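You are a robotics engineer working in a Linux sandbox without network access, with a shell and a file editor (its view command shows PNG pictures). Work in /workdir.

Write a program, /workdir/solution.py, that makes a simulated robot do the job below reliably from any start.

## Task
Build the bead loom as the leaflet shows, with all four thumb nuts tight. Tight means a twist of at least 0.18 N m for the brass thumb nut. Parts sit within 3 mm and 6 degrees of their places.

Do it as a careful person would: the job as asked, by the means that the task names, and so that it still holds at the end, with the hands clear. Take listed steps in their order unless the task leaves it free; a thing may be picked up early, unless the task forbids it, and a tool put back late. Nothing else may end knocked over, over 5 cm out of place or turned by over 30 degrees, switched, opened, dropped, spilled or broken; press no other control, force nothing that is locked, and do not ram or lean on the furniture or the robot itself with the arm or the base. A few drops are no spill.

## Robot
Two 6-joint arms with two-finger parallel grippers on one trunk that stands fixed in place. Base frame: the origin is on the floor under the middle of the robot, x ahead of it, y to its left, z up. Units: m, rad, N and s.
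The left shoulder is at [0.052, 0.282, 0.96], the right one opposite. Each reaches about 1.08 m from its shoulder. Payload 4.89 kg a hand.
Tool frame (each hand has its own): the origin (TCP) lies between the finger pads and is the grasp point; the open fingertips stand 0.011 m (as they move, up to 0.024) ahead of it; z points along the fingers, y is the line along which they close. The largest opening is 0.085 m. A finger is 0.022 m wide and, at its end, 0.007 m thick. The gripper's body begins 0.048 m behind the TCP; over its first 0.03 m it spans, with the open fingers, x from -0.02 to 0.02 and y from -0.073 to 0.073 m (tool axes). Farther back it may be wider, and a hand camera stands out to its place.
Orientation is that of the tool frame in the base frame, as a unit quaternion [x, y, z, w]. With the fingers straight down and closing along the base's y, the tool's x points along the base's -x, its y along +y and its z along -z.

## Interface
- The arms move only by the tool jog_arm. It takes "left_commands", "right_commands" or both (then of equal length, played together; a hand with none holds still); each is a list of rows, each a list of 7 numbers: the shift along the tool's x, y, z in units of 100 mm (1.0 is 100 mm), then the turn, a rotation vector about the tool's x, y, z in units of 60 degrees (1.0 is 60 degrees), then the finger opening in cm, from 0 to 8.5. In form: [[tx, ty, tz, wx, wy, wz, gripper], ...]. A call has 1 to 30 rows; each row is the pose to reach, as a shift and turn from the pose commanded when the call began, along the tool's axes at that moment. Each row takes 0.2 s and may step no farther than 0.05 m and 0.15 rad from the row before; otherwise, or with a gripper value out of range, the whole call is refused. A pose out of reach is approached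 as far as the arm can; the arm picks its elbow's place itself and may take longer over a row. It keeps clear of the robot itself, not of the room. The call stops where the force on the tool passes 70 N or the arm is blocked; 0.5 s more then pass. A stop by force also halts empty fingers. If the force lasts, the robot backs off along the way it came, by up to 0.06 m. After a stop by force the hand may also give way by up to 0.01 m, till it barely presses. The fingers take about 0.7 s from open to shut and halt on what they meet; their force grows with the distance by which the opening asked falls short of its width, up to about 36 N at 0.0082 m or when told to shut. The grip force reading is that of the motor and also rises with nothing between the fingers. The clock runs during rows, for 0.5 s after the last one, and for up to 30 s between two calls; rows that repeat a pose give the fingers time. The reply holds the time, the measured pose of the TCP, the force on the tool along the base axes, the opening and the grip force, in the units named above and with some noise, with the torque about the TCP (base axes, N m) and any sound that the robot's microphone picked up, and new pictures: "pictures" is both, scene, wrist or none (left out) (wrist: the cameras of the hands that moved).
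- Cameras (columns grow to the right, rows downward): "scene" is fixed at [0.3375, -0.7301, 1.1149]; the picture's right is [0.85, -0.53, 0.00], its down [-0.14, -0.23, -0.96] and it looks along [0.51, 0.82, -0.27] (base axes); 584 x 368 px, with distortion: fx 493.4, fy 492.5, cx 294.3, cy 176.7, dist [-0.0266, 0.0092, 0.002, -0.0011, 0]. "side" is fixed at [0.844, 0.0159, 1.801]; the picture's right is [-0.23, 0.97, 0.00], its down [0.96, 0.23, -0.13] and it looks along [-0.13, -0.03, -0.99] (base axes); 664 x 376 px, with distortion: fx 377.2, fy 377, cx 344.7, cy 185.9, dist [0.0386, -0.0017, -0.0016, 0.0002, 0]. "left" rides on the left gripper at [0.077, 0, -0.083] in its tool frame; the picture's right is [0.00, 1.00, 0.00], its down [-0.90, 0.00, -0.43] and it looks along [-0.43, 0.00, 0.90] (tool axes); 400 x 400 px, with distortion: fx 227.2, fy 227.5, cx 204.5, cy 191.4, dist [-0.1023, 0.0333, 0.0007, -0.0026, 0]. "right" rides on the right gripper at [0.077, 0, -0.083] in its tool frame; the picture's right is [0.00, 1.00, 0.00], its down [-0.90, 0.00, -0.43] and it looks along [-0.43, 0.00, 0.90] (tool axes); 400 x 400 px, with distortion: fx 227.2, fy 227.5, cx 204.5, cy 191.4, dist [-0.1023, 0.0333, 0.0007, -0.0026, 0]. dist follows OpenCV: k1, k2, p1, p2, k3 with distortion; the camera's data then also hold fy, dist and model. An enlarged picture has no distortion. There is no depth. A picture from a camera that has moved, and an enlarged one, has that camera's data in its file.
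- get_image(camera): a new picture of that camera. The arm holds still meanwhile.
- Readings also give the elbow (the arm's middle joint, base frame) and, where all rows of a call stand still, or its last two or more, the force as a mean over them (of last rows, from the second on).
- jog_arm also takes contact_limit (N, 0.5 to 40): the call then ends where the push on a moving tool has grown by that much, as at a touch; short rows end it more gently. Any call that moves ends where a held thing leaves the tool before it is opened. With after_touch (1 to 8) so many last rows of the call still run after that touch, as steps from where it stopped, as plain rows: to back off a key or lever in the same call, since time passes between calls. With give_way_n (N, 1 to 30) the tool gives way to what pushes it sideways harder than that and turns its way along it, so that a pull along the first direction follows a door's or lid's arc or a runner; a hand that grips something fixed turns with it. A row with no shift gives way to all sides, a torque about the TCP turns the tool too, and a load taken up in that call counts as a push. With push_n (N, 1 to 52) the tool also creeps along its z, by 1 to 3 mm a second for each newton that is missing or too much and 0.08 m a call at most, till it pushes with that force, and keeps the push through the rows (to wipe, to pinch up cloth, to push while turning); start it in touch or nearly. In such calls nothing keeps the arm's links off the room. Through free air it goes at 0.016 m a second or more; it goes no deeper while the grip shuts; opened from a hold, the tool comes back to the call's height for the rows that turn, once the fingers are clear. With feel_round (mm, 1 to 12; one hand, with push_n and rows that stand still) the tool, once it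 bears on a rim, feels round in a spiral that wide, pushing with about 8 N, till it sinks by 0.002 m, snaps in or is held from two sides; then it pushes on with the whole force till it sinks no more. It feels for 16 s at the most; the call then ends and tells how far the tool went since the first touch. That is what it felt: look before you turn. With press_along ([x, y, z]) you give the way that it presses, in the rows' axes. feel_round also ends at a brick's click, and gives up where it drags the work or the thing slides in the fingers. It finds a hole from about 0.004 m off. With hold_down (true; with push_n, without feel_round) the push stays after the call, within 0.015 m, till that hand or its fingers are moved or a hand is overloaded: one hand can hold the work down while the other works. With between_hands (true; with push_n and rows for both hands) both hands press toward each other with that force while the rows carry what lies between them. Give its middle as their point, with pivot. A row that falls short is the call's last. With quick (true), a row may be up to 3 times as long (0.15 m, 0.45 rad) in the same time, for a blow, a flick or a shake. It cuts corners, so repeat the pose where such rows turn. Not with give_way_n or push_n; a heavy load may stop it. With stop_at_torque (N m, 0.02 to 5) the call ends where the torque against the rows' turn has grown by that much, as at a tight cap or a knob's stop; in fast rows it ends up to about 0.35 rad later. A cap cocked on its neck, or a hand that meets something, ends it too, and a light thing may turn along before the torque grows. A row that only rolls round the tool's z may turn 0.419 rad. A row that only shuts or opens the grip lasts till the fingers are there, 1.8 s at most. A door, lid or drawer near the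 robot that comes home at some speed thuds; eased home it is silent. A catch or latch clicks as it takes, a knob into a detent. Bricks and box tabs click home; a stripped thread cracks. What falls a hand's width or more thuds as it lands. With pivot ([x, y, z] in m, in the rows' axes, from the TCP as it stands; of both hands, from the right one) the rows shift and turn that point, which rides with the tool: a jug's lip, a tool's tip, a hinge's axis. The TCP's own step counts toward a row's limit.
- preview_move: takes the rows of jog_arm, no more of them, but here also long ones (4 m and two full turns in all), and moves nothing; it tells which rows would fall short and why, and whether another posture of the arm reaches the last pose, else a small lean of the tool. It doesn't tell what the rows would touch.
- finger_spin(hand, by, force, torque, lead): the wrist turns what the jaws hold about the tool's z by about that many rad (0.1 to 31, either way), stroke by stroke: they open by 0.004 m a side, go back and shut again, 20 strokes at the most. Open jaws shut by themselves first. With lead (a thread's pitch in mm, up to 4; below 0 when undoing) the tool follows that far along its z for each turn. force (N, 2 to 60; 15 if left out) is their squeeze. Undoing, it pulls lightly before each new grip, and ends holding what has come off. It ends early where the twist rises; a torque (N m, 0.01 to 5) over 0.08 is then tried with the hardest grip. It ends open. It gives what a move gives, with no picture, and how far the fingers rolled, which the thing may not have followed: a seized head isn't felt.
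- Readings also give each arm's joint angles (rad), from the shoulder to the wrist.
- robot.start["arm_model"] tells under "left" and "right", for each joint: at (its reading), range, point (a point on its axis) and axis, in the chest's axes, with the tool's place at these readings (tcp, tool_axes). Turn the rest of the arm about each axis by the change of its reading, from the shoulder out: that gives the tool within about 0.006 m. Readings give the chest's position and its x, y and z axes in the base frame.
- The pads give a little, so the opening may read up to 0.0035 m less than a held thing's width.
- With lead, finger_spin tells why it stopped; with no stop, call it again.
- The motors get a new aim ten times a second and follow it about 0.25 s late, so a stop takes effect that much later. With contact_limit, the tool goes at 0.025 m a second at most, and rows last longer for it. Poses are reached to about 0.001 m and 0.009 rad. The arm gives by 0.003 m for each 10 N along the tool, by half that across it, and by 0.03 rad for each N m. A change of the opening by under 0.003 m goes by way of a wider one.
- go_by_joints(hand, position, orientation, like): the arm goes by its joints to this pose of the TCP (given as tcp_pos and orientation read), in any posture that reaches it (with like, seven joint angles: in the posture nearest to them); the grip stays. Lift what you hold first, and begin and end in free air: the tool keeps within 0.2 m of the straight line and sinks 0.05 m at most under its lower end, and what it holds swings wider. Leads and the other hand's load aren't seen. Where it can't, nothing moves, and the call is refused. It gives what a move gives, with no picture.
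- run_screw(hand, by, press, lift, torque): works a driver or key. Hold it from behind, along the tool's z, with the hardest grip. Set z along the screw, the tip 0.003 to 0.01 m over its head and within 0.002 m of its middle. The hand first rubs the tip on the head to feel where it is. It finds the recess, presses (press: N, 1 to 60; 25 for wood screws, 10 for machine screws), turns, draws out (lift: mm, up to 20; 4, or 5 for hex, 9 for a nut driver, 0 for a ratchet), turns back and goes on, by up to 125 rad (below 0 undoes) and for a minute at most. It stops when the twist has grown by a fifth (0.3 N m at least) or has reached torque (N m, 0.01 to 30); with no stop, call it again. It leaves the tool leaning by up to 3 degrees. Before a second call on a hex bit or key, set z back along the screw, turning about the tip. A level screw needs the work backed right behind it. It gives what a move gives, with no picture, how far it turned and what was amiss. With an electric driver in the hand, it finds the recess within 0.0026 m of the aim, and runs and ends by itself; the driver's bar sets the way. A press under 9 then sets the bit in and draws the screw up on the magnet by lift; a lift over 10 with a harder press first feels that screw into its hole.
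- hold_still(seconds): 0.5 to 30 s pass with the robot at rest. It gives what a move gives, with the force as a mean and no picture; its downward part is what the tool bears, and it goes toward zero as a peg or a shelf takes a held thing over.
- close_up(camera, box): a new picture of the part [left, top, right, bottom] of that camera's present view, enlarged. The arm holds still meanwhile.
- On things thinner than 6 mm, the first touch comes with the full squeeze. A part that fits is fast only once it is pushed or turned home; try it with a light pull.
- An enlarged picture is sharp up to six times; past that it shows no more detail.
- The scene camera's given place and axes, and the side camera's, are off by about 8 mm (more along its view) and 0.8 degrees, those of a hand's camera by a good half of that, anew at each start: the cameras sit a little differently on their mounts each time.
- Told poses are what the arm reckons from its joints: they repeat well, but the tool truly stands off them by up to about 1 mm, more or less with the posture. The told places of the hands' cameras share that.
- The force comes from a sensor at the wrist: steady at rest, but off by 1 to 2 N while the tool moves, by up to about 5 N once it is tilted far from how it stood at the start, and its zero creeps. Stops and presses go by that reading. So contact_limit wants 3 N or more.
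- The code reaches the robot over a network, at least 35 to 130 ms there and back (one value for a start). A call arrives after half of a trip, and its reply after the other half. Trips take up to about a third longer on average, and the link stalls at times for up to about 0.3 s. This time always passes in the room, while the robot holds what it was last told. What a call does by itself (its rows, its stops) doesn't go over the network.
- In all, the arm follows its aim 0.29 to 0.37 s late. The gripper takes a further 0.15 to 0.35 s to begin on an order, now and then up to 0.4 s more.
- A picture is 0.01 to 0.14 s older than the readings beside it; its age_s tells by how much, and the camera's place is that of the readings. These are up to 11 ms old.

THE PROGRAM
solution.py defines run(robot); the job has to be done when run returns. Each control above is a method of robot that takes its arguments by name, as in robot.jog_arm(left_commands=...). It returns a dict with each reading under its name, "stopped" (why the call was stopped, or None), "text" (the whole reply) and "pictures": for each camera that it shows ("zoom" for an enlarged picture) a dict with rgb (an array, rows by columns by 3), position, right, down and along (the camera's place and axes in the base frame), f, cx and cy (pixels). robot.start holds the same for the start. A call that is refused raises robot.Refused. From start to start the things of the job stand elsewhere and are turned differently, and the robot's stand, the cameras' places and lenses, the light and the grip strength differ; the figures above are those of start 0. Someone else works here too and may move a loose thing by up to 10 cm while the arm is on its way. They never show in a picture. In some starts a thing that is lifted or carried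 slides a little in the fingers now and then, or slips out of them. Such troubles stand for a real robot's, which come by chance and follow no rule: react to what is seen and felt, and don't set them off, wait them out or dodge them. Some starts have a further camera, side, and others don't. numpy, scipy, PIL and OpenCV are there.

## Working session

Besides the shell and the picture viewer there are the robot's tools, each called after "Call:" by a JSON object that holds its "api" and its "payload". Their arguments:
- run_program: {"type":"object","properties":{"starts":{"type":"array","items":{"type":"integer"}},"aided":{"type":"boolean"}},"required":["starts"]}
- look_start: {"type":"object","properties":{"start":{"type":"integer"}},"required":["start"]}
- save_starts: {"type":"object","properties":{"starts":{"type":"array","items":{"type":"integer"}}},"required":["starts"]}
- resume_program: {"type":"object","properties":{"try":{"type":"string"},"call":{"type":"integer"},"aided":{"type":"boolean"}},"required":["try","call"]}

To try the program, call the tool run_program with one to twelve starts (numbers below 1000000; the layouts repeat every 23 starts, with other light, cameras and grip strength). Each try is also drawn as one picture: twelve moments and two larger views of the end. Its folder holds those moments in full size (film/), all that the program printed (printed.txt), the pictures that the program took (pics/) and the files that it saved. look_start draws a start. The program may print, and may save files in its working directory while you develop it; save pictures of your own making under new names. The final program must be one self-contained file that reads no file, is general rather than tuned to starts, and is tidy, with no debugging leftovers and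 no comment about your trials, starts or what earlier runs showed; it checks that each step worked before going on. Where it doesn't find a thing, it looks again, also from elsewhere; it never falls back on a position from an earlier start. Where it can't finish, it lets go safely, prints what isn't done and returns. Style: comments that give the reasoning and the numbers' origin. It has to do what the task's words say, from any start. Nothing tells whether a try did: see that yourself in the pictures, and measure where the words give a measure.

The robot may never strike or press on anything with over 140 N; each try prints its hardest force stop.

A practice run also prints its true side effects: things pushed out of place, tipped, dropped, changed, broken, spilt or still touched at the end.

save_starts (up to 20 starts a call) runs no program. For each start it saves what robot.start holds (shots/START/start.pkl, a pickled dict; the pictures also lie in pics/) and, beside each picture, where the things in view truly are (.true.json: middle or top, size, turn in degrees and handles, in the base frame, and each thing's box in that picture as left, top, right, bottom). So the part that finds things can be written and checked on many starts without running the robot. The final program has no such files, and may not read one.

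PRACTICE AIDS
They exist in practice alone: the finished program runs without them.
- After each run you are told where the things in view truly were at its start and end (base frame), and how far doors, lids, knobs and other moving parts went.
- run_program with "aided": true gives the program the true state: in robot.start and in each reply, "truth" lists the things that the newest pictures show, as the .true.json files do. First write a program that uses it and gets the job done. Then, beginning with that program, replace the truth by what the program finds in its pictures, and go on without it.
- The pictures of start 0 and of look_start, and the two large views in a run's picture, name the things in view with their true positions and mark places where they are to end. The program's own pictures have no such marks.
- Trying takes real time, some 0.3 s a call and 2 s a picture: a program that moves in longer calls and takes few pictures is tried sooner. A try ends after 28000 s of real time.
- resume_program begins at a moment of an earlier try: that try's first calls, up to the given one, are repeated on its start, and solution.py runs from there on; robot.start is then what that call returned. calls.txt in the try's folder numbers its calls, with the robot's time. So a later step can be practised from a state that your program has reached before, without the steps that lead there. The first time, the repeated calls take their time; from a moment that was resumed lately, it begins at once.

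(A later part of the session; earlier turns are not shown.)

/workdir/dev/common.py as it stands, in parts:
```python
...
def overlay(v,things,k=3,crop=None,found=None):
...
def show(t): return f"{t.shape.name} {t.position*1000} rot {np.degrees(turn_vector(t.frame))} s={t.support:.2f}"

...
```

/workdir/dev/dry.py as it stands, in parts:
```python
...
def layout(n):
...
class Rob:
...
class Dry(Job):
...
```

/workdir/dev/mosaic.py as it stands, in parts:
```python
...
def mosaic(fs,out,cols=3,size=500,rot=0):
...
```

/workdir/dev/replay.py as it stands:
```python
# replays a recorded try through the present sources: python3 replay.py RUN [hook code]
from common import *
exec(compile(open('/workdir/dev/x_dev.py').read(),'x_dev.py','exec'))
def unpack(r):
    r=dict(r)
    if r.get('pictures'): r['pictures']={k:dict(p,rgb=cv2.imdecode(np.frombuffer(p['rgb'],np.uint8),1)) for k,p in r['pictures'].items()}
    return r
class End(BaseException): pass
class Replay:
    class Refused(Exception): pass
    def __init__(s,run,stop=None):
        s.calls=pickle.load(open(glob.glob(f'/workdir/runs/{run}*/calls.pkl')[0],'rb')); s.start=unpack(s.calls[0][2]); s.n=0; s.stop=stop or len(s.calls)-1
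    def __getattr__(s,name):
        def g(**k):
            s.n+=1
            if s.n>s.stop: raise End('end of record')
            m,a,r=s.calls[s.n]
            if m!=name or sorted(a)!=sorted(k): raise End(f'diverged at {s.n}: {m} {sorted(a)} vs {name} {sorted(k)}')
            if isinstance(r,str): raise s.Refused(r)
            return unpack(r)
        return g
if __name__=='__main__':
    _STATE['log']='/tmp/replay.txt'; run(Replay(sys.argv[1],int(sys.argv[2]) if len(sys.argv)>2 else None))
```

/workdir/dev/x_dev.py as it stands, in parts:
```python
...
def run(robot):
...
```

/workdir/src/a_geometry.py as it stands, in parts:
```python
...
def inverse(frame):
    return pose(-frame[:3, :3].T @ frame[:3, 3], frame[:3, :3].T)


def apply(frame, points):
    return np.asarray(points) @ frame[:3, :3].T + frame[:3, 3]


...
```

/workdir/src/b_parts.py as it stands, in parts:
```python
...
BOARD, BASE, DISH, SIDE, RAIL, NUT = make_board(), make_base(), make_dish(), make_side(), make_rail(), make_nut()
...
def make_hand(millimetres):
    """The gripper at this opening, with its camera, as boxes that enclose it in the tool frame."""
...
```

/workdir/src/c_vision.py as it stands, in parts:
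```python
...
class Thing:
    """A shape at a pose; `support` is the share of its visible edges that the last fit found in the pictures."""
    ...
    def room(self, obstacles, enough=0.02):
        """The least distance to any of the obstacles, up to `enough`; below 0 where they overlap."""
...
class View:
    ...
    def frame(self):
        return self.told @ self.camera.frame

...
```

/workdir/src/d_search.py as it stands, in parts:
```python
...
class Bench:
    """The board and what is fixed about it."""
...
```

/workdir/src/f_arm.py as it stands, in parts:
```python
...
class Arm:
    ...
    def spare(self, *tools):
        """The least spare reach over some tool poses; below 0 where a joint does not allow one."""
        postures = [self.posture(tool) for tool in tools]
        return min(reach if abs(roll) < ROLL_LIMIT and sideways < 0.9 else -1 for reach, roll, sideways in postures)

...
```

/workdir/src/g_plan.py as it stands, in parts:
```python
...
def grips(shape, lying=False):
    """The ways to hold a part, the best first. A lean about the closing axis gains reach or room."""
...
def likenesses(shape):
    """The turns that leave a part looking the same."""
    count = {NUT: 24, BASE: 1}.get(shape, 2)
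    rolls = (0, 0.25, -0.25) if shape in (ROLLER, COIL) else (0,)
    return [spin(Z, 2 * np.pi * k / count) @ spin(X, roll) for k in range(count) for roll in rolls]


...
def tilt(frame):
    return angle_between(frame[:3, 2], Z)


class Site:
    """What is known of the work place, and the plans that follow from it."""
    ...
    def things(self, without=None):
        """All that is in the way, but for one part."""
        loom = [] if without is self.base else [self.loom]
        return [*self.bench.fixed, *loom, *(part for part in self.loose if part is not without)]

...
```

View /workdir/runs/015_start6/film.png

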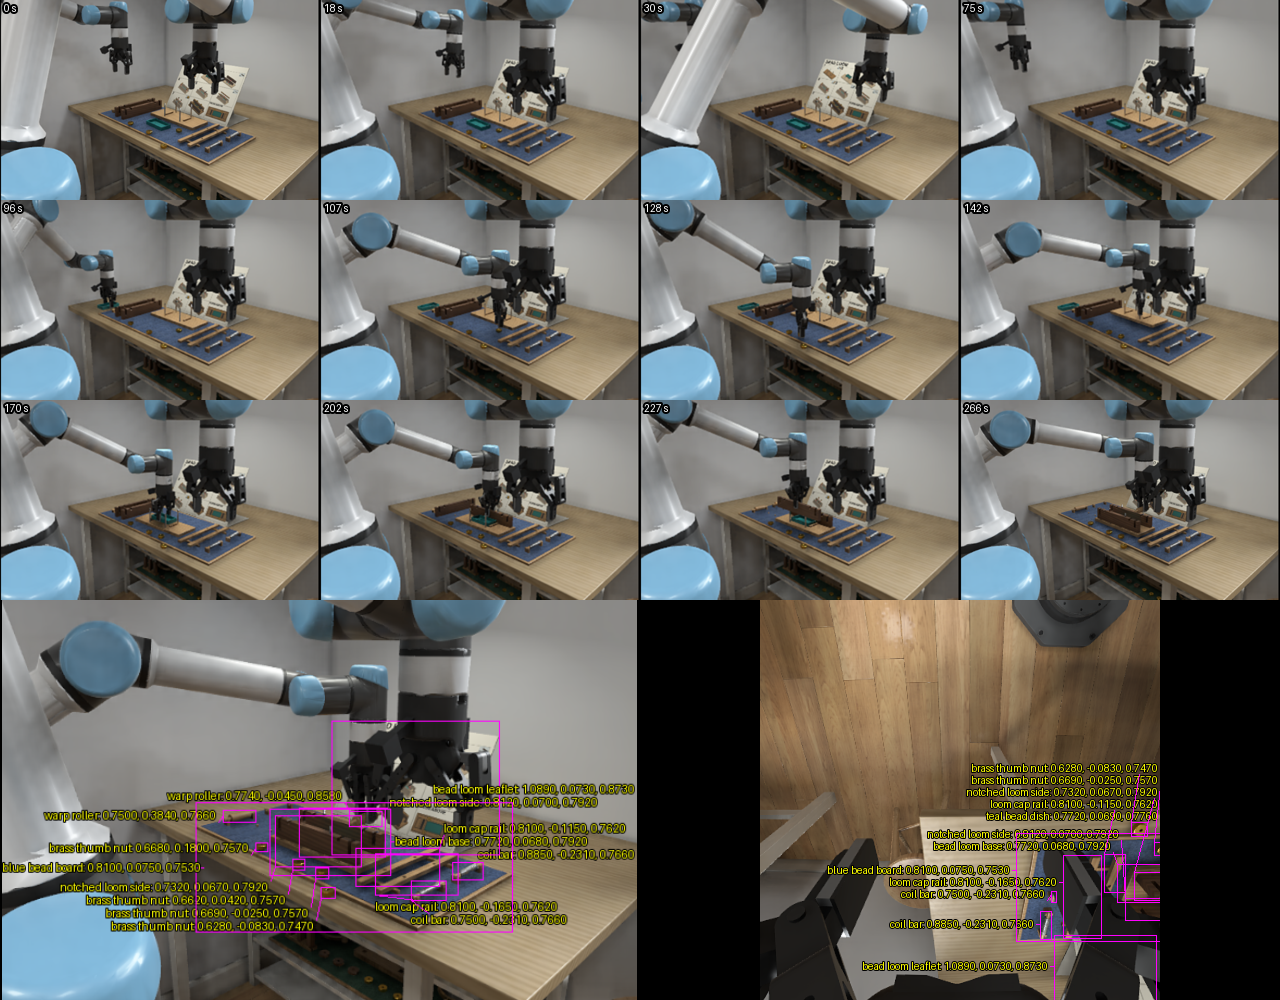

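```bash
cd /workdir; grep -A32 '#101 ' runs/015_start6/log.txt | cut -c1-170; echo; grep -v '^ *#' runs/015_start18/log.txt | grep -v -e '> take' -e '> sight' -e '> relocate' -e '< fetch = T'| cut -c1-150 | sed -n '1,140p'
```

```text
  #101 t=218.8 L 19rows  [733.2  64.8 896.1] F [ 0.2  0.  -1. ] Tz 0.020 w 15.8 j -1.23 
  > align left T[ 0. 40. 42.]/-180.0/0.0
    #102 t=None get_image {'camera': 'left'}
    > see_held left . = side@[732.7  65.1 872.2] yaw -88.0 tilt 0.1 s=0.78 err [-0.3 -0.9  1.2] true yaw -88.0 tilt 0 
    > refit_loom . . = 0.8145 base@[773.2  66.6 750.6] yaw 91.5 tilt 0.0 s=0.74 err [ 0.2 -0.4  0.6] true yaw -88.0 tilt 0
  < align = T[733.7  65.4 816.5]/91.4/0.0 
  > seat left T[733.7  65.4 816.5]/91.4/0.0 0.0662
    #103 t=220.1 L 2rows  [734.   65.5 886.2] F [-0.3  0.2 -1. ] Tz 0.020 w 15.8 j -1.24 
    #104 t=222.7 L 9rows {'contact_limit': 4} [733.9  65.5 872.3] F [-0.2  0.2  0.7] Tz 0.020 w 15.8 j -1.24 STOP stopped in row 9 (left hand): the force on the tool chan
    > wiggle left 0.0010
      #105 t=227.1 L 18rows {'push_n': 4} [733.8  64.9 871.2] F [-0.6 -1.   2.4] Tz 0.020 w 15.8 j -1.24 
    #106 t=228.2 L 2rows {'contact_limit': 4} [733.9  64.3 870.2] F [-0.7 -1.6  4.4] Tz 0.030 w 15.8 j -1.24 
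    #107 t=229.3 L 10rows {'contact_limit': 4} [733.7  64.6 867.5] F [-0.6 -1.4 -3.9] Tz -0.020 w 15.8 j -1.24 STOP stopped in row 2 (left hand): the force on the tool ch
    > wiggle left 0.0017
      #108 t=233.7 L 18rows {'push_n': 4} [734.   64.6 866.8] F [-1.2 -0.3  2.9] Tz -0.090 w 15.8 j -1.24 
    #109 t=234.8 L 10rows {'contact_limit': 4} [734.1  64.8 864.5] F [ 0.3  0.4 -4.4] Tz 0.030 w 15.8 j -1.23 STOP stopped in row 2 (left hand): the force on the tool cha
  < seat = False 
  #110 t=236.4 L 4rows  [734.1  65.  898.6] F [ 0.2 -0.3 -1.5] Tz -0.010 w 15.8 j -1.24 
  #111 t=237.5 L 2rows  [734.1  65.  898.1] F [-0.1 -0.2 -1.6] Tz 0.000 w 15.8 j -1.24 
  > align left T[ 0. 40. 42.]/-180.0/0.0
    #112 t=None get_image {'camera': 'left'}
    > see_held left . = side@[734.   65.4 875. ] yaw -88.6 tilt 3.7 s=0.81 err [-0.  -0.6  1. ] true yaw -89.0 tilt 4 
    > refit_loom . . = 0.8108 base@[772.1  67.3 750.6] yaw 91.3 tilt 0.0 s=0.74 err [ 0.1 -0.7  0.6] true yaw -89.0 tilt 0
  < align = T[732.2  67.4 815.7]/91.3/3.5 
  > seat left T[732.2  67.4 815.7]/91.3/3.5 0.0662
    #113 t=238.9 L 2rows  [732.6  66.9 887.6] F [-0.6 -0.2 -1.5] Tz 0.020 w 15.8 j -1.26 
    #114 t=241.7 L 10rows {'contact_limit': 4} [732.7  67.  868.9] F [-0.4 -0.3 -0.9] Tz 0.030 w 15.8 j -1.26 
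    #115 t=244.4 L 10rows {'contact_limit': 4} [732.3  66.8 821.9] F [-0.3  0.1 -0.9] Tz 0.030 w 15.8 j -1.26 
    #116 t=246.7 L 7rows {'contact_limit': 4} [732.5  66.7 815.8] F [-0.3  0.   0. ] Tz 0.000 w 15.8 j -1.26 STOP stopped in row 7 (left hand): the force on the tool chan
  < seat = True 
  #117 t=248.1 L 1rows  [732.5  66.7 815.8] F [ 0.  -0.4 -0.3] Tz 0.010 w 25.2 j -1.26 
  #118 t=249.6 L 4rows  [732.3  68.9 871.1] F [ 0.   0.  -0.2] Tz 0.000 w 25.6 j -1.26 
  #119 t=None get_image {'camera': 'left'}

> free_hands
> find_bench
  > survey T[820.  20. 735.]/-0.0/0.0
  > refit_loom . = 0.7552 base@[875.   25.  750.6] yaw 89.9 tilt 0.0 s=0.76 err [-0.  -0.   0.6] true yaw -90.0 tilt 0
  > sits_in 0 . = 0.0037 
    side@[809.9 269.7 775.6] yaw 0.0 tilt 0.0 s=0.85 err [-0.1 -0.3  0.6] true yaw 0.0 tilt 0
    side@[809.9 214.8 775.6] yaw 0.0 tilt 0.0 s=0.81 err [-0.1 -0.2  0.6] true yaw 0.0 tilt 0
    dish@[703.4 -70.1 759.6] yaw 178.1 tilt 0.0 s=0.65 err [0.4 1.9 0.6] true yaw 1.0 tilt 0
    rail@[ 809.8 -163.6  762.6] yaw -0.1 tilt 0.0 s=0.88 err [-0.2  1.4  0.6] true yaw 0.0 tilt 0
    rail@[ 809.7 -213.7  762.6] yaw -0.1 tilt 0.0 s=0.83 err [-0.3  1.3  0.6] true yaw 0.0 tilt 0
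    roller@[749.8 334.1 766.6] yaw 0.3 tilt 0.0 s=0.79 err [-0.2  0.1  0.6] true yaw -90.0 tilt 15
    roller@[883.9 333.8 766.6] yaw -0.5 tilt 0.0 s=0.80 err [-1.1 -0.2  0.6] true yaw -90.0 tilt 15
    coil bar@[ 882.9 -278.8  766.6] yaw 0.3 tilt 0.0 s=0.68 err [-2.1  2.2  0.6] true yaw -90.0 tilt 15
    coil bar@[ 749.7 -278.3  766.6] yaw -0.3 tilt 0.0 s=0.59 err [-0.3  2.7  0.6] true yaw -90.0 tilt 15
    nut@[628.   77.2 747.6] yaw -0.1 tilt 0.0 s=0.74 err [-0.   0.2  0.6] true yaw -143.0 tilt 0
    nut@[661.1  16.9 757.6] yaw -0.1 tilt 0.0 s=0.74 err [0.1 0.9 0.6] true yaw -102.0 tilt 0
    nut@[ 756.8 -330.1  757.6] yaw -0.0 tilt 0.0 s=0.77 err [-1.2  1.9  0.6] true yaw 104.0 tilt 0
    nut@[635.3 200.9 747.6] yaw -0.1 tilt 0.0 s=0.64 err [-0.7 -0.1 -3.4] true yaw -82.0 tilt 47
> move_base T[804.7  17.8 750.6]/89.9/0.0
    > fetch [right dish@[703.4 -70.1 759.6] yaw 178.1 tilt 0.0 s=0.65 err [0.4 1.9 0.6] true yaw 1.0 tilt 0 cost 0.00 lean 0.00]
      < sight = T[701.8 -71.3 762.9]/-179.4/13.6 err [-1.2  0.7  3.9] true yaw 1.0 tilt 0
    < fetch = False 
> move_base T[804.7  17.8 750.6]/89.9/0.0
  !! the base cannot be brought within reach
> free_hands
  > survey T[809.7  25.8 750.6]/-0.1/0.0
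  > refit_loom . = 0.7915 base@[874.7  25.  750.6] yaw 89.9 tilt 0.0 s=0.76 err [-0.3  0.   0.6] true yaw -90.0 tilt 0
  > sits_in 0 . = 0.0021 
    side@[809.7 269.7 775.6] yaw 0.0 tilt 0.0 s=0.87 err [-0.3 -0.3  0.6] true yaw 0.0 tilt 0
    side@[809.7 214.8 775.6] yaw -0.0 tilt 0.0 s=0.81 err [-0.3 -0.2  0.6] true yaw 0.0 tilt 0
    dish@[702.5 -70.9 759.6] yaw 0.8 tilt 0.0 s=0.82 err [-0.5  1.1  0.6] true yaw 1.0 tilt 0
    rail@[ 809.6 -163.6  762.6] yaw -0.1 tilt 0.0 s=0.83 err [-0.4  1.4  0.6] true yaw 0.0 tilt 0
    rail@[ 809.5 -213.5  762.6] yaw 0.0 tilt 0.0 s=0.73 err [-0.5  1.5  0.6] true yaw 0.0 tilt 0
    roller@[749.2 333.8 766.6] yaw 0.9 tilt 0.0 s=0.79 err [-0.8 -0.2  0.6] true yaw -90.0 tilt 15
    roller@[883.5 333.7 766.6] yaw 0.6 tilt 0.0 s=0.76 err [-1.5 -0.3  0.6] true yaw -90.0 tilt 15
    coil bar@[ 882.7 -278.8  766.6] yaw -0.2 tilt 0.0 s=0.65 err [-2.3  2.2  0.6] true yaw -90.0 tilt 15
    coil bar@[ 749.2 -278.1  766.6] yaw -0.5 tilt 0.0 s=0.54 err [-0.8  2.9  0.6] true yaw -90.0 tilt 15
    nut@[627.3  77.4 747.6] yaw -0.1 tilt 0.0 s=0.83 err [-0.7  0.4  0.6] true yaw -143.0 tilt 0
    nut@[660.4  16.6 757.6] yaw -0.1 tilt 0.0 s=0.73 err [-0.6  0.6  0.6] true yaw -102.0 tilt 0
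    nut@[637.  201.1 754.7] yaw -92.3 tilt 49.8 s=0.68 err [1.  0.1 3.7] true yaw -82.0 tilt 47
    nut@[ 756.2 -330.5  759.9] yaw -172.7 tilt 12.6 s=0.67 err [-1.8  1.5  2.9] true yaw 104.0 tilt 0
> move_base T[804.7  17.8 750.6]/89.9/0.0
    > fetch [right dish@[702.5 -70.9 759.6] yaw 0.8 tilt 0.0 s=0.82 err [-0.5  1.1  0.6] true yaw 1.0 tilt 0 cost 0.00 lean 0.00]
      < sight = T[701.6 -71.2 763.9]/0.6/16.9 err [-1.4  0.8  4.9] true yaw 1.0 tilt 0
    < fetch = False 
> move_base T[804.7  17.8 750.6]/89.9/0.0
  !! the base cannot be brought within reach
> free_hands
  > survey T[809.7  25.8 750.6]/-0.1/0.0
  > refit_loom . = 0.8197 base@[875.   25.4 750.6] yaw 90.0 tilt 0.0 s=0.76 err [0.  0.4 0.6] true yaw -90.0 tilt 0
  > sits_in 0 . = 0.0018 
    side@[809.9 269.8 775.6] yaw 0.0 tilt 0.0 s=0.84 err [-0.1 -0.2  0.6] true yaw 0.0 tilt 0
    side@[809.9 214.8 775.6] yaw 0.1 tilt 0.0 s=0.75 err [-0.1 -0.2  0.6] true yaw 0.0 tilt 0
    dish@[702.7 -66.5 759.6] yaw 5.1 tilt 0.0 s=0.51 err [-0.3  5.5  0.6] true yaw 1.0 tilt 0
    rail@[ 810.  -163.8  762.6] yaw 0.1 tilt 0.0 s=0.88 err [-0.   1.2  0.6] true yaw 0.0 tilt 0
    rail@[ 810.1 -212.9  762.6] yaw 0.0 tilt 0.0 s=0.80 err [0.1 2.1 0.6] true yaw 0.0 tilt 0
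    roller@[749.5 334.3 766.6] yaw 0.6 tilt 0.0 s=0.76 err [-0.5  0.3  0.6] true yaw -90.0 tilt 15
    roller@[884.  334.1 766.6] yaw 0.6 tilt 0.0 s=0.81 err [-1.   0.1  0.6] true yaw -90.0 tilt 15
    coil bar@[ 883.5 -278.6  766.6] yaw 0.9 tilt 0.0 s=0.67 err [-1.5  2.4  0.6] true yaw -90.0 tilt 15
    coil bar@[ 750.3 -279.2  766.6] yaw 0.6 tilt 0.0 s=0.55 err [0.3 1.8 0.6] true yaw -90.0 tilt 15
    nut@[627.8  77.4 747.6] yaw -0.1 tilt 0.0 s=0.74 err [-0.2  0.4  0.6] true yaw -143.0 tilt 0
    nut@[660.8  17.  757.6] yaw -0.1 tilt 0.0 s=0.75 err [-0.2  1.   0.6] true yaw -102.0 tilt 0
    nut@[ 756.9 -330.4  757.6] yaw -0.0 tilt 0.0 s=0.80 err [-1.1  1.6  0.6] true yaw 104.0 tilt 0
    nut@[635.4 201.  747.6] yaw -0.1 tilt 0.0 s=0.60 err [-0.6  0.  -3.4] true yaw -82.0 tilt 47
> move_base T[804.7  17.8 750.6]/89.9/0.0
    > fetch [right dish@[702.7 -66.5 759.6] yaw 5.1 tilt 0.0 s=0.51 err [-0.3  5.5  0.6] true yaw 1.0 tilt 0 cost 0.00 lean 0.00]
      < sight = T[699.7 -70.5 765. ]/0.5/10.3 err [-3.3  1.5  6. ] true yaw 1.0 tilt 0
    < fetch = False 
> move_base T[804.7  17.8 750.6]/89.9/0.0
    > fetch [right dish@[699.7 -70.5 765. ] yaw 0.5 tilt 10.3 s=0.51 err [-3.3  1.5  6. ] true yaw 1.0 tilt 0 cost 0.00 lean 0.18]
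      < sight = T[699.9 -72.  759.6]/0.6/0.0 err [-3.1  0.   0.6] true yaw 1.0 tilt 0
    < fetch = False 
> move_base T[804.7  17.8 750.6]/89.9/0.0
    > fetch [right dish@[699.9 -72.  759.6] yaw 0.6 tilt 0.0 s=0.51 err [-3.1  0.   0.6] true yaw 1.0 tilt 0 cost 0.00 lean 0.00]
      < sight = T[699.6 -71.9 759.6]/0.6/0.0 err [-3.4  0.1  0.6] true yaw 1.0 tilt 0
    > set_down right T[ 669.2 -394.   763.1]/179.9/0.0
      < sight = T[ 671.6 -392.3  756.4]/-1.1/7.9 err [-1.4  1.7  7.4] true yaw 0.0 tilt 0
> move_base T[804.7  17.8 750.6]/89.9/0.0
    > fetch [left base@[875.   25.4 750.6] yaw 90.0 tilt 0.0 s=0.76 err [0.  0.4 0.6] true yaw -90.0 tilt 0 cost 0.00 lean 0.00]
      < sight = T[874.8  25.  750.6]/90.1/0.0 err [-0.2 -0.   0.6] true yaw -90.0 tilt 0
    > set_down left T[764.6 -32.1 812.5]/141.3/0.0
      < sight = T[803.3  17.2 750.6]/90.4/0.0 err [-0.7  0.2  0.6] true yaw -90.0 tilt 0
> fetch [right dish@[ 671.6 -392.3  756.4] yaw -1.1 tilt 7.9 s=0.51 err [-1.4  1.7  7.4] true yaw 0.0 tilt 0 cost 0.00 lean 0.14]
  < sight = T[ 672.2 -392.9  753.1]/-0.0/13.0 err [-0.8  1.1  4.1] true yaw 0.0 tilt 0
< fetch = False 
> fetch [right dish@[ 672.2 -392.9  753.1] yaw -0.0 tilt 13.0 s=0.51 err [-0.8  1.1  4.1] true yaw 0.0 tilt 0 cost 0.40 lean 0.23]
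  < sight = T[ 673.  -393.9  749.6]/-0.2/0.0 err [0.  0.1 0.6] true yaw 0.0 tilt 0
< fetch = False 
> fetch [right dish@[ 673.  -393.9  749.6] yaw -0.2 tilt 0.0 s=0.51 err [0.  0.1 0.6] true yaw 0.0 tilt 0 cost 0.00 lean 0.00]
  < sight = T[ 672.7 -393.7  749.6]/-0.2/0.0 err [-0.3  0.3  0.6] true yaw 0.0 tilt 0
> insert [right dish@[ 672.7 -393.7  749.6] yaw -0.2 tilt 0.0 s=0.51 err [  0.7  -0.7 -11.4] true yaw 0.0 tilt 0 cost 0.00 lean 0.00] 0
  > align right T[ 0.  0. 26.]/-0.0/0.0
    > see_held right . = dish@[802.5  19.8 855.7] yaw 90.6 tilt 0.5 s=0.71 err [-0.5  2.8 -0.3] true yaw 91.0 tilt 0 
    > refit_loom . . = 0.6101 base@[804.2  18.6 750.6] yaw 91.0 tilt 0.0 s=0.76 err [0.2 1.6 0.6] true yaw -90.0 tilt 0
  < align = T[804.4  16.9 790.5]/-89.1/0.4 
  > seat right T[804.4  16.9 790.5]/-89.1/0.4 0.0070
  < seat = True 
  > refit_loom . . = 0.9060 base@[805.1  18.9 750.6] yaw 90.4 tilt 0.0 s=0.76 err [1.1 1.9 0.6] true yaw -90.0 tilt 0
  > sits_in 0 . = 0.8538 
> fetch [left side@[809.9 269.8 775.6] yaw 0.0 tilt 0.0 s=0.84 err [-0.1 -0.2  0.6] true yaw 0.0 tilt 0 cost 0.00 lean 0.00]
  < sight = T[809.5 269.8 775.6]/-0.0/0.0 err [-0.5 -0.2  0.6] true yaw 0.0 tilt 0
> insert [left side@[809.5 269.8 775.6] yaw -0.0 tilt 0.0 s=0.84 err [ -0.5   0.8 -11.4] true yaw 0.0 tilt 1 cost 0.00 lean 0.00] 1
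  > align left T[  0. -40.  42.]/180.0/0.0
    > see_held left . = side@[845.6  17.4 872.5] yaw -89.4 tilt 0.1 s=0.87 err [0.6 0.4 0.5] true yaw -90.0 tilt 1 
    > refit_loom . . = 0.6807 base@[804.9  17.8 750.6] yaw 90.3 tilt 0.0 s=0.76 err [0.9 0.8 0.6] true yaw -90.0 tilt 0
  < align = T[844.1  18.7 816.7]/90.2/0.0 
  > seat left T[844.1  18.7 816.7]/90.2/0.0 0.0662
  < seat = True 
  > refit_loom . . = 0.9182 base@[804.2  17.2 750.6] yaw 90.3 tilt 0.0 s=0.76 err [0.2 0.2 0.6] true yaw -90.0 tilt 0
  > sits_in 1 . = 0.7275 
> fetch [left side@[809.9 214.8 775.6] yaw 0.1 tilt 0.0 s=0.75 err [-0.1 -0.2  0.6] true yaw 0.0 tilt 0 cost 0.00 lean 0.00]
  < sight = T[809.4 214.8 775.6]/0.0/0.0 err [-0.6 -0.2  0.6] true yaw 0.0 tilt 0
> insert [left side@[809.4 214.8 775.6] yaw 0.0 tilt 0.0 s=0.75 err [ -0.6  -0.2 -11.4] true yaw 0.0 tilt 0 cost 0.00 lean 0.00] 2
  > align left T[ 0. 40. 42.]/180.0/0.0
    > see_held left . = side@[765.   16.5 872.1] yaw -89.6 tilt 0.3 s=0.89 err [1.  0.5 0.1] true yaw -90.0 tilt 0 
    > refit_loom . . = 0.9004 base@[804.4  17.1 750.6] yaw 90.2 tilt 0.0 s=0.76 err [0.4 0.1 0.6] true yaw -90.0 tilt 0
  < align = T[763.3  17.5 816.8]/90.2/0.0 
  > seat left T[763.3  17.5 816.8]/90.2/0.0 0.0662
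    > wiggle left 0.0010
  < seat = True 
  > refit_loom . . = 0.8274 base@[804.3  17.3 750.6] yaw 90.2 tilt 0.0 s=0.76 err [0.3 0.3 0.6] true yaw -90.0 tilt 0
  > sits_in 2 . = 0.7570 
> fetch [left roller@[884.  334.1 766.6] yaw 0.6 tilt 0.0 s=0.81 err [-1.   0.1  0.6] true yaw -90.0 tilt 15 cost 0.08 lean 0.00]
  < sight = T[884.6 334.  766.6]/0.0/0.0 err [-0.4 -0.   0.6] true yaw -90.0 tilt 15
> insert [left roller@[884.6 334.  766.6] yaw 0.0 tilt 0.0 s=0.81 err [ -0.4  -0.  -10.4] true yaw -90.0 tilt 14 cost 0.08 lean 0.00] 3
  > align left T[-112.   -0.   41.]/-90.0/0.0
    > see_held left . = roller@[805.7 -94.9 857.8] yaw 0.1 tilt 0.2 s=0.85 err [-0.3  0.1  0.8] true yaw -90.0 tilt 14 
    > refit_loom . . = 0.8786 base@[803.4  16.8 750.6] yaw 90.3 tilt 0.0 s=0.76 err [-0.6 -0.2  0.6] true yaw -90.0 tilt 0
  < align = T[795.  -95.6 808.4]/-179.9/0.0 
  > seat left T[795.  -95.6 808.4]/-179.9/0.0 0.0370
Traceback (most recent call last):
  File "solution.py", line 1761, in run
    try: _run(proxy)
         ~~~~^^^^^^^
  File "solution.py", line 1675, in run
    job.build()
    ~~~~~~~~~^^
  File "solution.py", line 1661, in build
    self.step()
    ~~~~~~~~~^^
```

```bash
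cd /workdir; grep -n -B1 -A1 'close_up' runs/015_start18/log.txt | grep -e '#' | cut -c1-120 | head -20; cat > dev/ov.py <<'E'
# overlays of the results of sight / see_held / refit_loom at given call numbers: ov.py RUN n n n ...
from replay import *
import replay, common
want=list(map(int,sys.argv[2:])); R=Replay(sys.argv[1],max(want)); ims={}
def grab(view,things):
    if R.n in want: ims.setdefault((R.n,id(view)),[view,[]])[1].extend(Thing(t.shape,t.frame.copy()) for t in things)
def hook(cls,name,f):
    old=getattr(cls,name)
    def g(self,*a,**k):
        r=old(self,*a,**k); f(self,a,r); return r
    setattr(cls,name,g)
hook(Bench,'refine',lambda s,a,r:grab(a[1][0],[r]) if len(a[1])==1 else None)
hook(Job,'see_held',lambda s,a,r:grab(a[1],[r]))
hook(Job,'refit_loom',lambda s,a,r:grab(a[0][0],[s.site.loom]) if len(a[0])==1 else None)
_STATE_=replay._STATE; _STATE_['log']='/tmp/replay.txt'
import io,contextlib
with contextlib.redirect_stdout(io.StringIO()): run(R)
out=[overlay(v,t,k=2) for v,t in ims.values()]
cols=min(len(out),3 if len(out)>4 else 2)
mosaic(out,'/workdir/dev/v.png',cols,800 if cols<3 else 600); print([k[0] for k in ims])
E
cd dev; time python3 ov.py 015_start18 27 
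```

```text
50:        #27 t=None close_up {'camera': 'right', 'box': [73, 88, 331, 346]}
101:        #52 t=None close_up {'camera': 'right', 'box': [75, 89, 332, 346]}
152:        #77 t=None close_up {'camera': 'right', 'box': [74, 89, 332, 347]}
160:        #79 t=None close_up {'camera': 'right', 'box': [80, 89, 328, 338]}
168:        #81 t=None close_up {'camera': 'right', 'box': [75, 89, 333, 347]}
183:        #91 t=None close_up {'camera': 'right', 'box': [115, 87, 291, 263]}
212:    #107 t=None close_up {'camera': 'right', 'box': [78, 88, 325, 335]}
218:    #109 t=None close_up {'camera': 'right', 'box': [78, 89, 327, 337]}
224:    #111 t=None close_up {'camera': 'right', 'box': [73, 89, 331, 347]}
312:    #156 t=None close_up {'camera': 'left', 'box': [107, 118, 301, 312]}
[27]
real	0m17.056s
user	0m16.492s
sys	0m0.508s
```

```bash
cd /workdir/dev; time python3 ov.py 015_start18 27 81 91 111
```

```text
[27, 81, 91, 111]
real	0m43.779s
user	0m43.159s
sys	0m0.552s
```

View /workdir/dev/v.png

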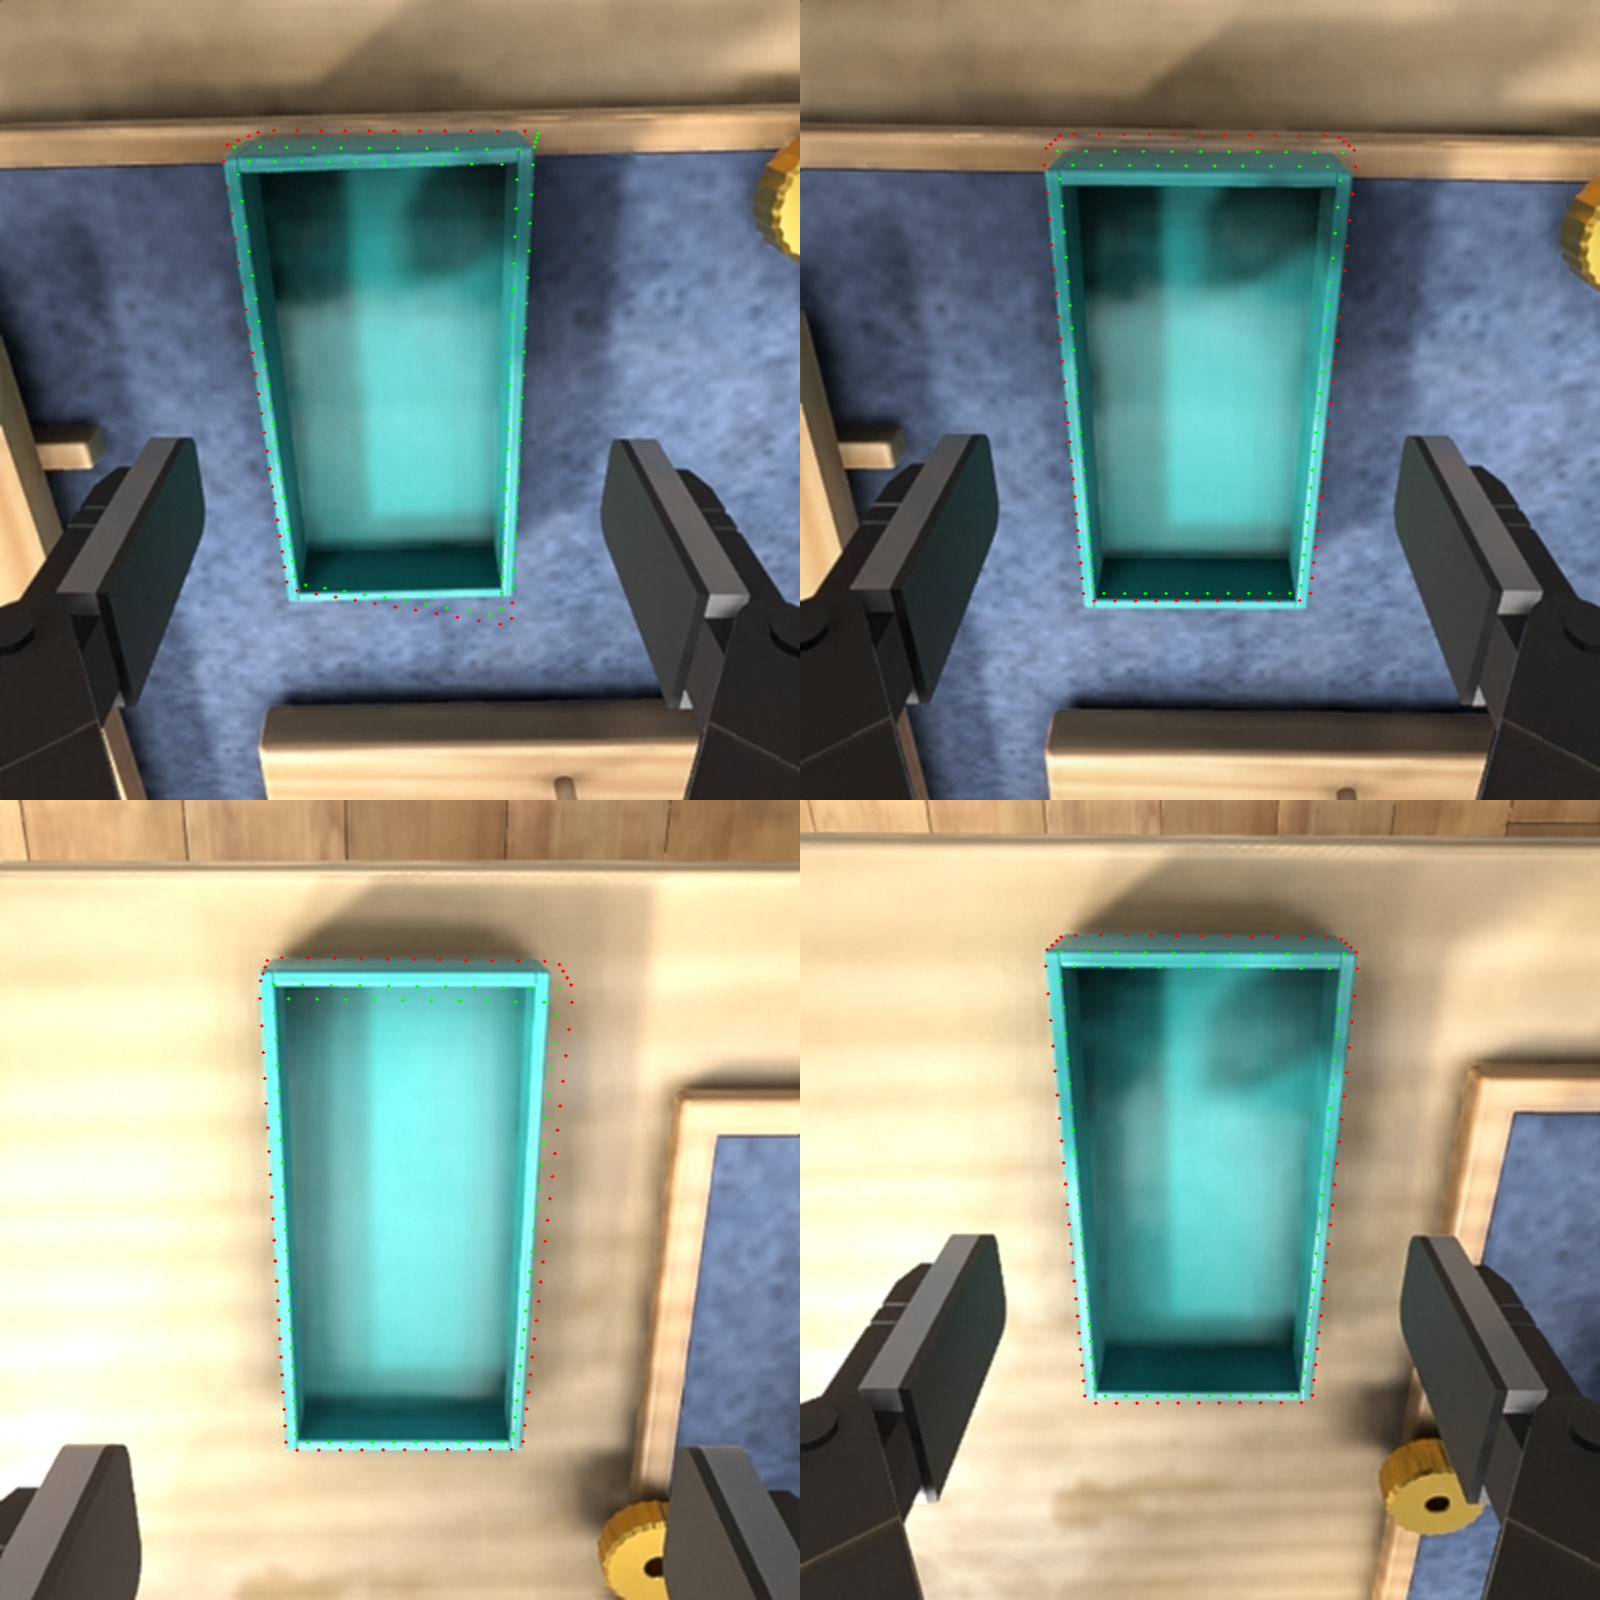

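```bash
cd /workdir/dev; cat t20.py | head -30; cat > t21.py <<'E'
from dry import *
for n in (9,12,5,13):
    st,b,P=layout(n); r=Rob(); r.start=st; j=Dry(r); j.log=[]
    j.site=s=Site(Bench(b.frame),j.arms); s.base=[p for p in P if p.shape is BASE][0]; s.loose=[p for p in P if p.shape is not BASE]
    p=[p for p in P if p.shape is SIDE and tilt(p.frame)>1][0]
    print(n,show(p),apply(inverse(b.frame),p.corners if 0 else apply(p.frame,SIDE.corners))[:,1].min())
    for g in grips(SIDE,lying=True)[:16:1]:
        for lk in likenesses(SIDE):
            tool=p.frame@lk@g.frame
            if tool[2,2]>-0.5: continue
            a=j.arms[0]
            print('  off %.0f z %.0f open %.0f cost %.2f'%(g.frame[0,3]*1000,tool[2,3]*1000,g.opening*1000,g.cost),'spare %.0f'%(a.spare(tool)*1000),
              [ (o.shape.name,round(v*1000,1)) for w in (g.width,g.opening) for o in s.things(p) if (v:=Thing(make_hand(round(w*1000)),tool).room([o]))<0.005])
E
python3 t21.py
```

```text
from dry import *
st,b,P=layout(0); r=Rob(); r.start=st; j=Dry(r); j.log=[]
j.site=s=Site(Bench(b.frame),j.arms); s.base=[p for p in P if p.shape is BASE][0]; s.loose=[p for p in P if p.shape is not BASE]
try:
    for _ in range(40): j.step()
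except Trouble: pass
print([show(p) for p in s.loose],s.filled)
p=s.loose[0]; g=grips(NUT)[0]
for l in likenesses(NUT)[:6]:
    t=p.frame@l@g.frame
    print([round(1000*Thing(make_hand(42),t).room([o]),1) for o in s.things()],np.degrees(heading(t[:,0])))
9 side [781. 466. 748.] rot [   0.   -127.28 -127.28] s=0.00 0.366
  off 45 z 765 open 66 cost 0.45 spare 251 [('board', np.float64(-1.0)), ('table', np.float64(4.0)), ('board', np.float64(-2.5))]
  off -45 z 765 open 66 cost 0.45 spare 160 [('board', np.float64(-1.0)), ('table', np.float64(4.0)), ('board', np.float64(-2.5))]
  off -45 z 765 open 66 cost 0.45 spare 160 [('board', np.float64(-1.0)), ('table', np.float64(4.0)), ('board', np.float64(-2.5))]
  off 45 z 765 open 66 cost 0.45 spare 251 [('board', np.float64(-1.0)), ('table', np.float64(4.0)), ('board', np.float64(-2.5))]
  off 60 z 765 open 66 cost 0.60 spare 266 [('board', np.float64(-1.0)), ('table', np.float64(4.0)), ('board', np.float64(-2.5))]
  off -60 z 765 open 66 cost 0.60 spare 145 [('board', np.float64(-1.0)), ('table', np.float64(4.0)), ('board', np.float64(-2.5))]
  off -60 z 765 open 66 cost 0.60 spare 145 [('board', np.float64(-1.0)), ('table', np.float64(4.0)), ('board', np.float64(-2.5))]
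  off 60 z 765 open 66 cost 0.60 spare 266 [('board', np.float64(-1.0)), ('table', np.float64(4.0)), ('board', np.float64(-2.5))]
  off 45 z 765 open 58 cost 0.75 spare 251 [('board', np.float64(-1.0)), ('table', np.float64(4.0)), ('board', np.float64(-4.4))]
  off -45 z 765 open 58 cost 0.75 spare 160 [('board', np.float64(-1.0)), ('table', np.float64(4.0)), ('board', np.float64(-4.4))]
  off -45 z 765 open 58 cost 0.75 spare 160 [('board', np.float64(-1.0)), ('table', np.float64(4.0)), ('board', np.float64(-4.4))]
  off 45 z 765 open 58 cost 0.75 spare 251 [('board', np.float64(-1.0)), ('table', np.float64(4.0)), ('board', np.float64(-4.4))]
  off 45 z 772 open 66 cost 0.85 spare 250 [('board', np.float64(1.0)), ('board', np.float64(4.5))]
  off -45 z 772 open 66 cost 0.85 spare 159 [('board', np.float64(1.0)), ('board', np.float64(4.5))]
  off -45 z 772 open 66 cost 0.85 spare 159 [('board', np.float64(1.0)), ('board', np.float64(4.5))]
  off 45 z 772 open 66 cost 0.85 spare 250 [('board', np.float64(1.0)), ('board', np.float64(4.5))]
12 side [945. 425. 748.] rot [  1.11 126.78 126.78] s=0.00 0.3727349947842433
  off 45 z 765 open 66 cost 0.45 spare -1000 [('board', np.float64(4.3)), ('table', np.float64(4.0)), ('board', np.float64(0.6))]
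  off -45 z 765 open 66 cost 0.45 spare -1000 [('board', np.float64(4.0)), ('table', np.float64(4.0)), ('board', np.float64(-1.0))]
  off -45 z 765 open 66 cost 0.45 spare -5 [('board', np.float64(4.0)), ('table', np.float64(4.0)), ('board', np.float64(-1.0))]
  off 45 z 765 open 66 cost 0.45 spare 86 [('board', np.float64(4.3)), ('table', np.float64(4.0)), ('board', np.float64(0.6))]
  off 60 z 765 open 66 cost 0.60 spare -1000 [('board', np.float64(4.4)), ('table', np.float64(4.0)), ('board', np.float64(0.9))]
  off -60 z 765 open 66 cost 0.60 spare -1000 [('board', np.float64(4.0)), ('table', np.float64(4.0)), ('board', np.float64(-1.2))]
  off -60 z 765 open 66 cost 0.60 spare -20 [('board', np.float64(4.0)), ('table', np.float64(4.0)), ('board', np.float64(-1.2))]
  off 60 z 765 open 66 cost 0.60 spare 101 [('board', np.float64(4.4)), ('table', np.float64(4.0)), ('board', np.float64(0.9))]
  off 45 z 765 open 58 cost 0.75 spare -1000 [('board', np.float64(4.3)), ('table', np.float64(4.0)), ('board', np.float64(4.6))]
  off -45 z 765 open 58 cost 0.75 spare -1000 [('board', np.float64(4.0)), ('table', np.float64(4.0)), ('board', np.float64(3.0))]
  off -45 z 765 open 58 cost 0.75 spare -5 [('board', np.float64(4.0)), ('table', np.float64(4.0)), ('board', np.float64(3.0))]
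  off 45 z 765 open 58 cost 0.75 spare 86 [('board', np.float64(4.3)), ('table', np.float64(4.0)), ('board', np.float64(4.6))]
  off 45 z 772 open 66 cost 0.85 spare -1000 [('board', np.float64(4.5))]
  off -45 z 772 open 66 cost 0.85 spare -1000 [('board', np.float64(4.5))]
  off -45 z 772 open 66 cost 0.85 spare -5 [('board', np.float64(4.5))]
  off 45 z 772 open 66 cost 0.85 spare 86 [('board', np.float64(4.5))]
5 side [913. 386. 748.] rot [  7.56 123.66 123.66] s=0.00 0.37034333156629773
  off 45 z 765 open 66 cost 0.45 spare 118 [('table', np.float64(4.0))]
  off -45 z 765 open 66 cost 0.45 spare 27 [('table', np.float64(4.0)), ('board', np.float64(4.5))]
  off -45 z 765 open 66 cost 0.45 spare 27 [('table', np.float64(4.0)), ('board', np.float64(4.5))]
  off 45 z 765 open 66 cost 0.45 spare 118 [('table', np.float64(4.0))]
  off 60 z 765 open 66 cost 0.60 spare 133 [('table', np.float64(4.0))]
  off -60 z 765 open 66 cost 0.60 spare 12 [('table', np.float64(4.0)), ('board', np.float64(2.6))]
  off -60 z 765 open 66 cost 0.60 spare 12 [('table', np.float64(4.0)), ('board', np.float64(2.6))]
  off 60 z 765 open 66 cost 0.60 spare 133 [('table', np.float64(4.0))]
  off 45 z 765 open 58 cost 0.75 spare 118 [('table', np.float64(4.0))]
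  off -45 z 765 open 58 cost 0.75 spare 27 [('table', np.float64(4.0))]
  off -45 z 765 open 58 cost 0.75 spare 27 [('table', np.float64(4.0))]
  off 45 z 765 open 58 cost 0.75 spare 118 [('table', np.float64(4.0))]
  off 45 z 772 open 66 cost 0.85 spare 117 []
  off -45 z 772 open 66 cost 0.85 spare 27 []
  off -45 z 772 open 66 cost 0.85 spare 27 []
  off 45 z 772 open 66 cost 0.85 spare 117 []
13 side [980. 515. 748.] rot [  6.51 124.19 124.19] s=0.00 0.3515482523909982
  off 45 z 765 open 66 cost 0.45 spare 45 [('board', np.float64(1.7)), ('table', np.float64(4.0)), ('board', np.float64(-2.5))]
  off -45 z 765 open 66 cost 0.45 spare -44 [('board', np.float64(-4.0)), ('table', np.float64(4.0)), ('board', np.float64(-2.5))]
  off -45 z 765 open 66 cost 0.45 spare -44 [('board', np.float64(-4.0)), ('table', np.float64(4.0)), ('board', np.float64(-2.5))]
  off 45 z 765 open 66 cost 0.45 spare 45 [('board', np.float64(1.7)), ('table', np.float64(4.0)), ('board', np.float64(-2.5))]
  off 60 z 765 open 66 cost 0.60 spare 60 [('board', np.float64(3.3)), ('table', np.float64(4.0)), ('board', np.float64(-2.5))]
  off -60 z 765 open 66 cost 0.60 spare -59 [('board', np.float64(0.4)), ('table', np.float64(4.0)), ('board', np.float64(-0.4))]
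  off -60 z 765 open 66 cost 0.60 spare -59 [('board', np.float64(0.4)), ('table', np.float64(4.0)), ('board', np.float64(-0.4))]
  off 60 z 765 open 66 cost 0.60 spare 60 [('board', np.float64(3.3)), ('table', np.float64(4.0)), ('board', np.float64(-2.5))]
  off 45 z 765 open 58 cost 0.75 spare 45 [('board', np.float64(1.7)), ('table', np.float64(4.0)), ('board', np.float64(-2.2))]
  off -45 z 765 open 58 cost 0.75 spare -44 [('board', np.float64(-4.0)), ('table', np.float64(4.0)), ('board', np.float64(-4.4))]
  off -45 z 765 open 58 cost 0.75 spare -44 [('board', np.float64(-4.0)), ('table', np.float64(4.0)), ('board', np.float64(-4.4))]
  off 45 z 765 open 58 cost 0.75 spare 45 [('board', np.float64(1.7)), ('table', np.float64(4.0)), ('board', np.float64(-2.2))]
  off 45 z 772 open 66 cost 0.85 spare 45 [('board', np.float64(2.0)), ('board', np.float64(4.5))]
  off -45 z 772 open 66 cost 0.85 spare -44 [('board', np.float64(1.0)), ('board', np.float64(4.5))]
  off -45 z 772 open 66 cost 0.85 spare -44 [('board', np.float64(1.0)), ('board', np.float64(4.5))]
  off 45 z 772 open 66 cost 0.85 spare 45 [('board', np.float64(2.0)), ('board', np.float64(4.5))]
```

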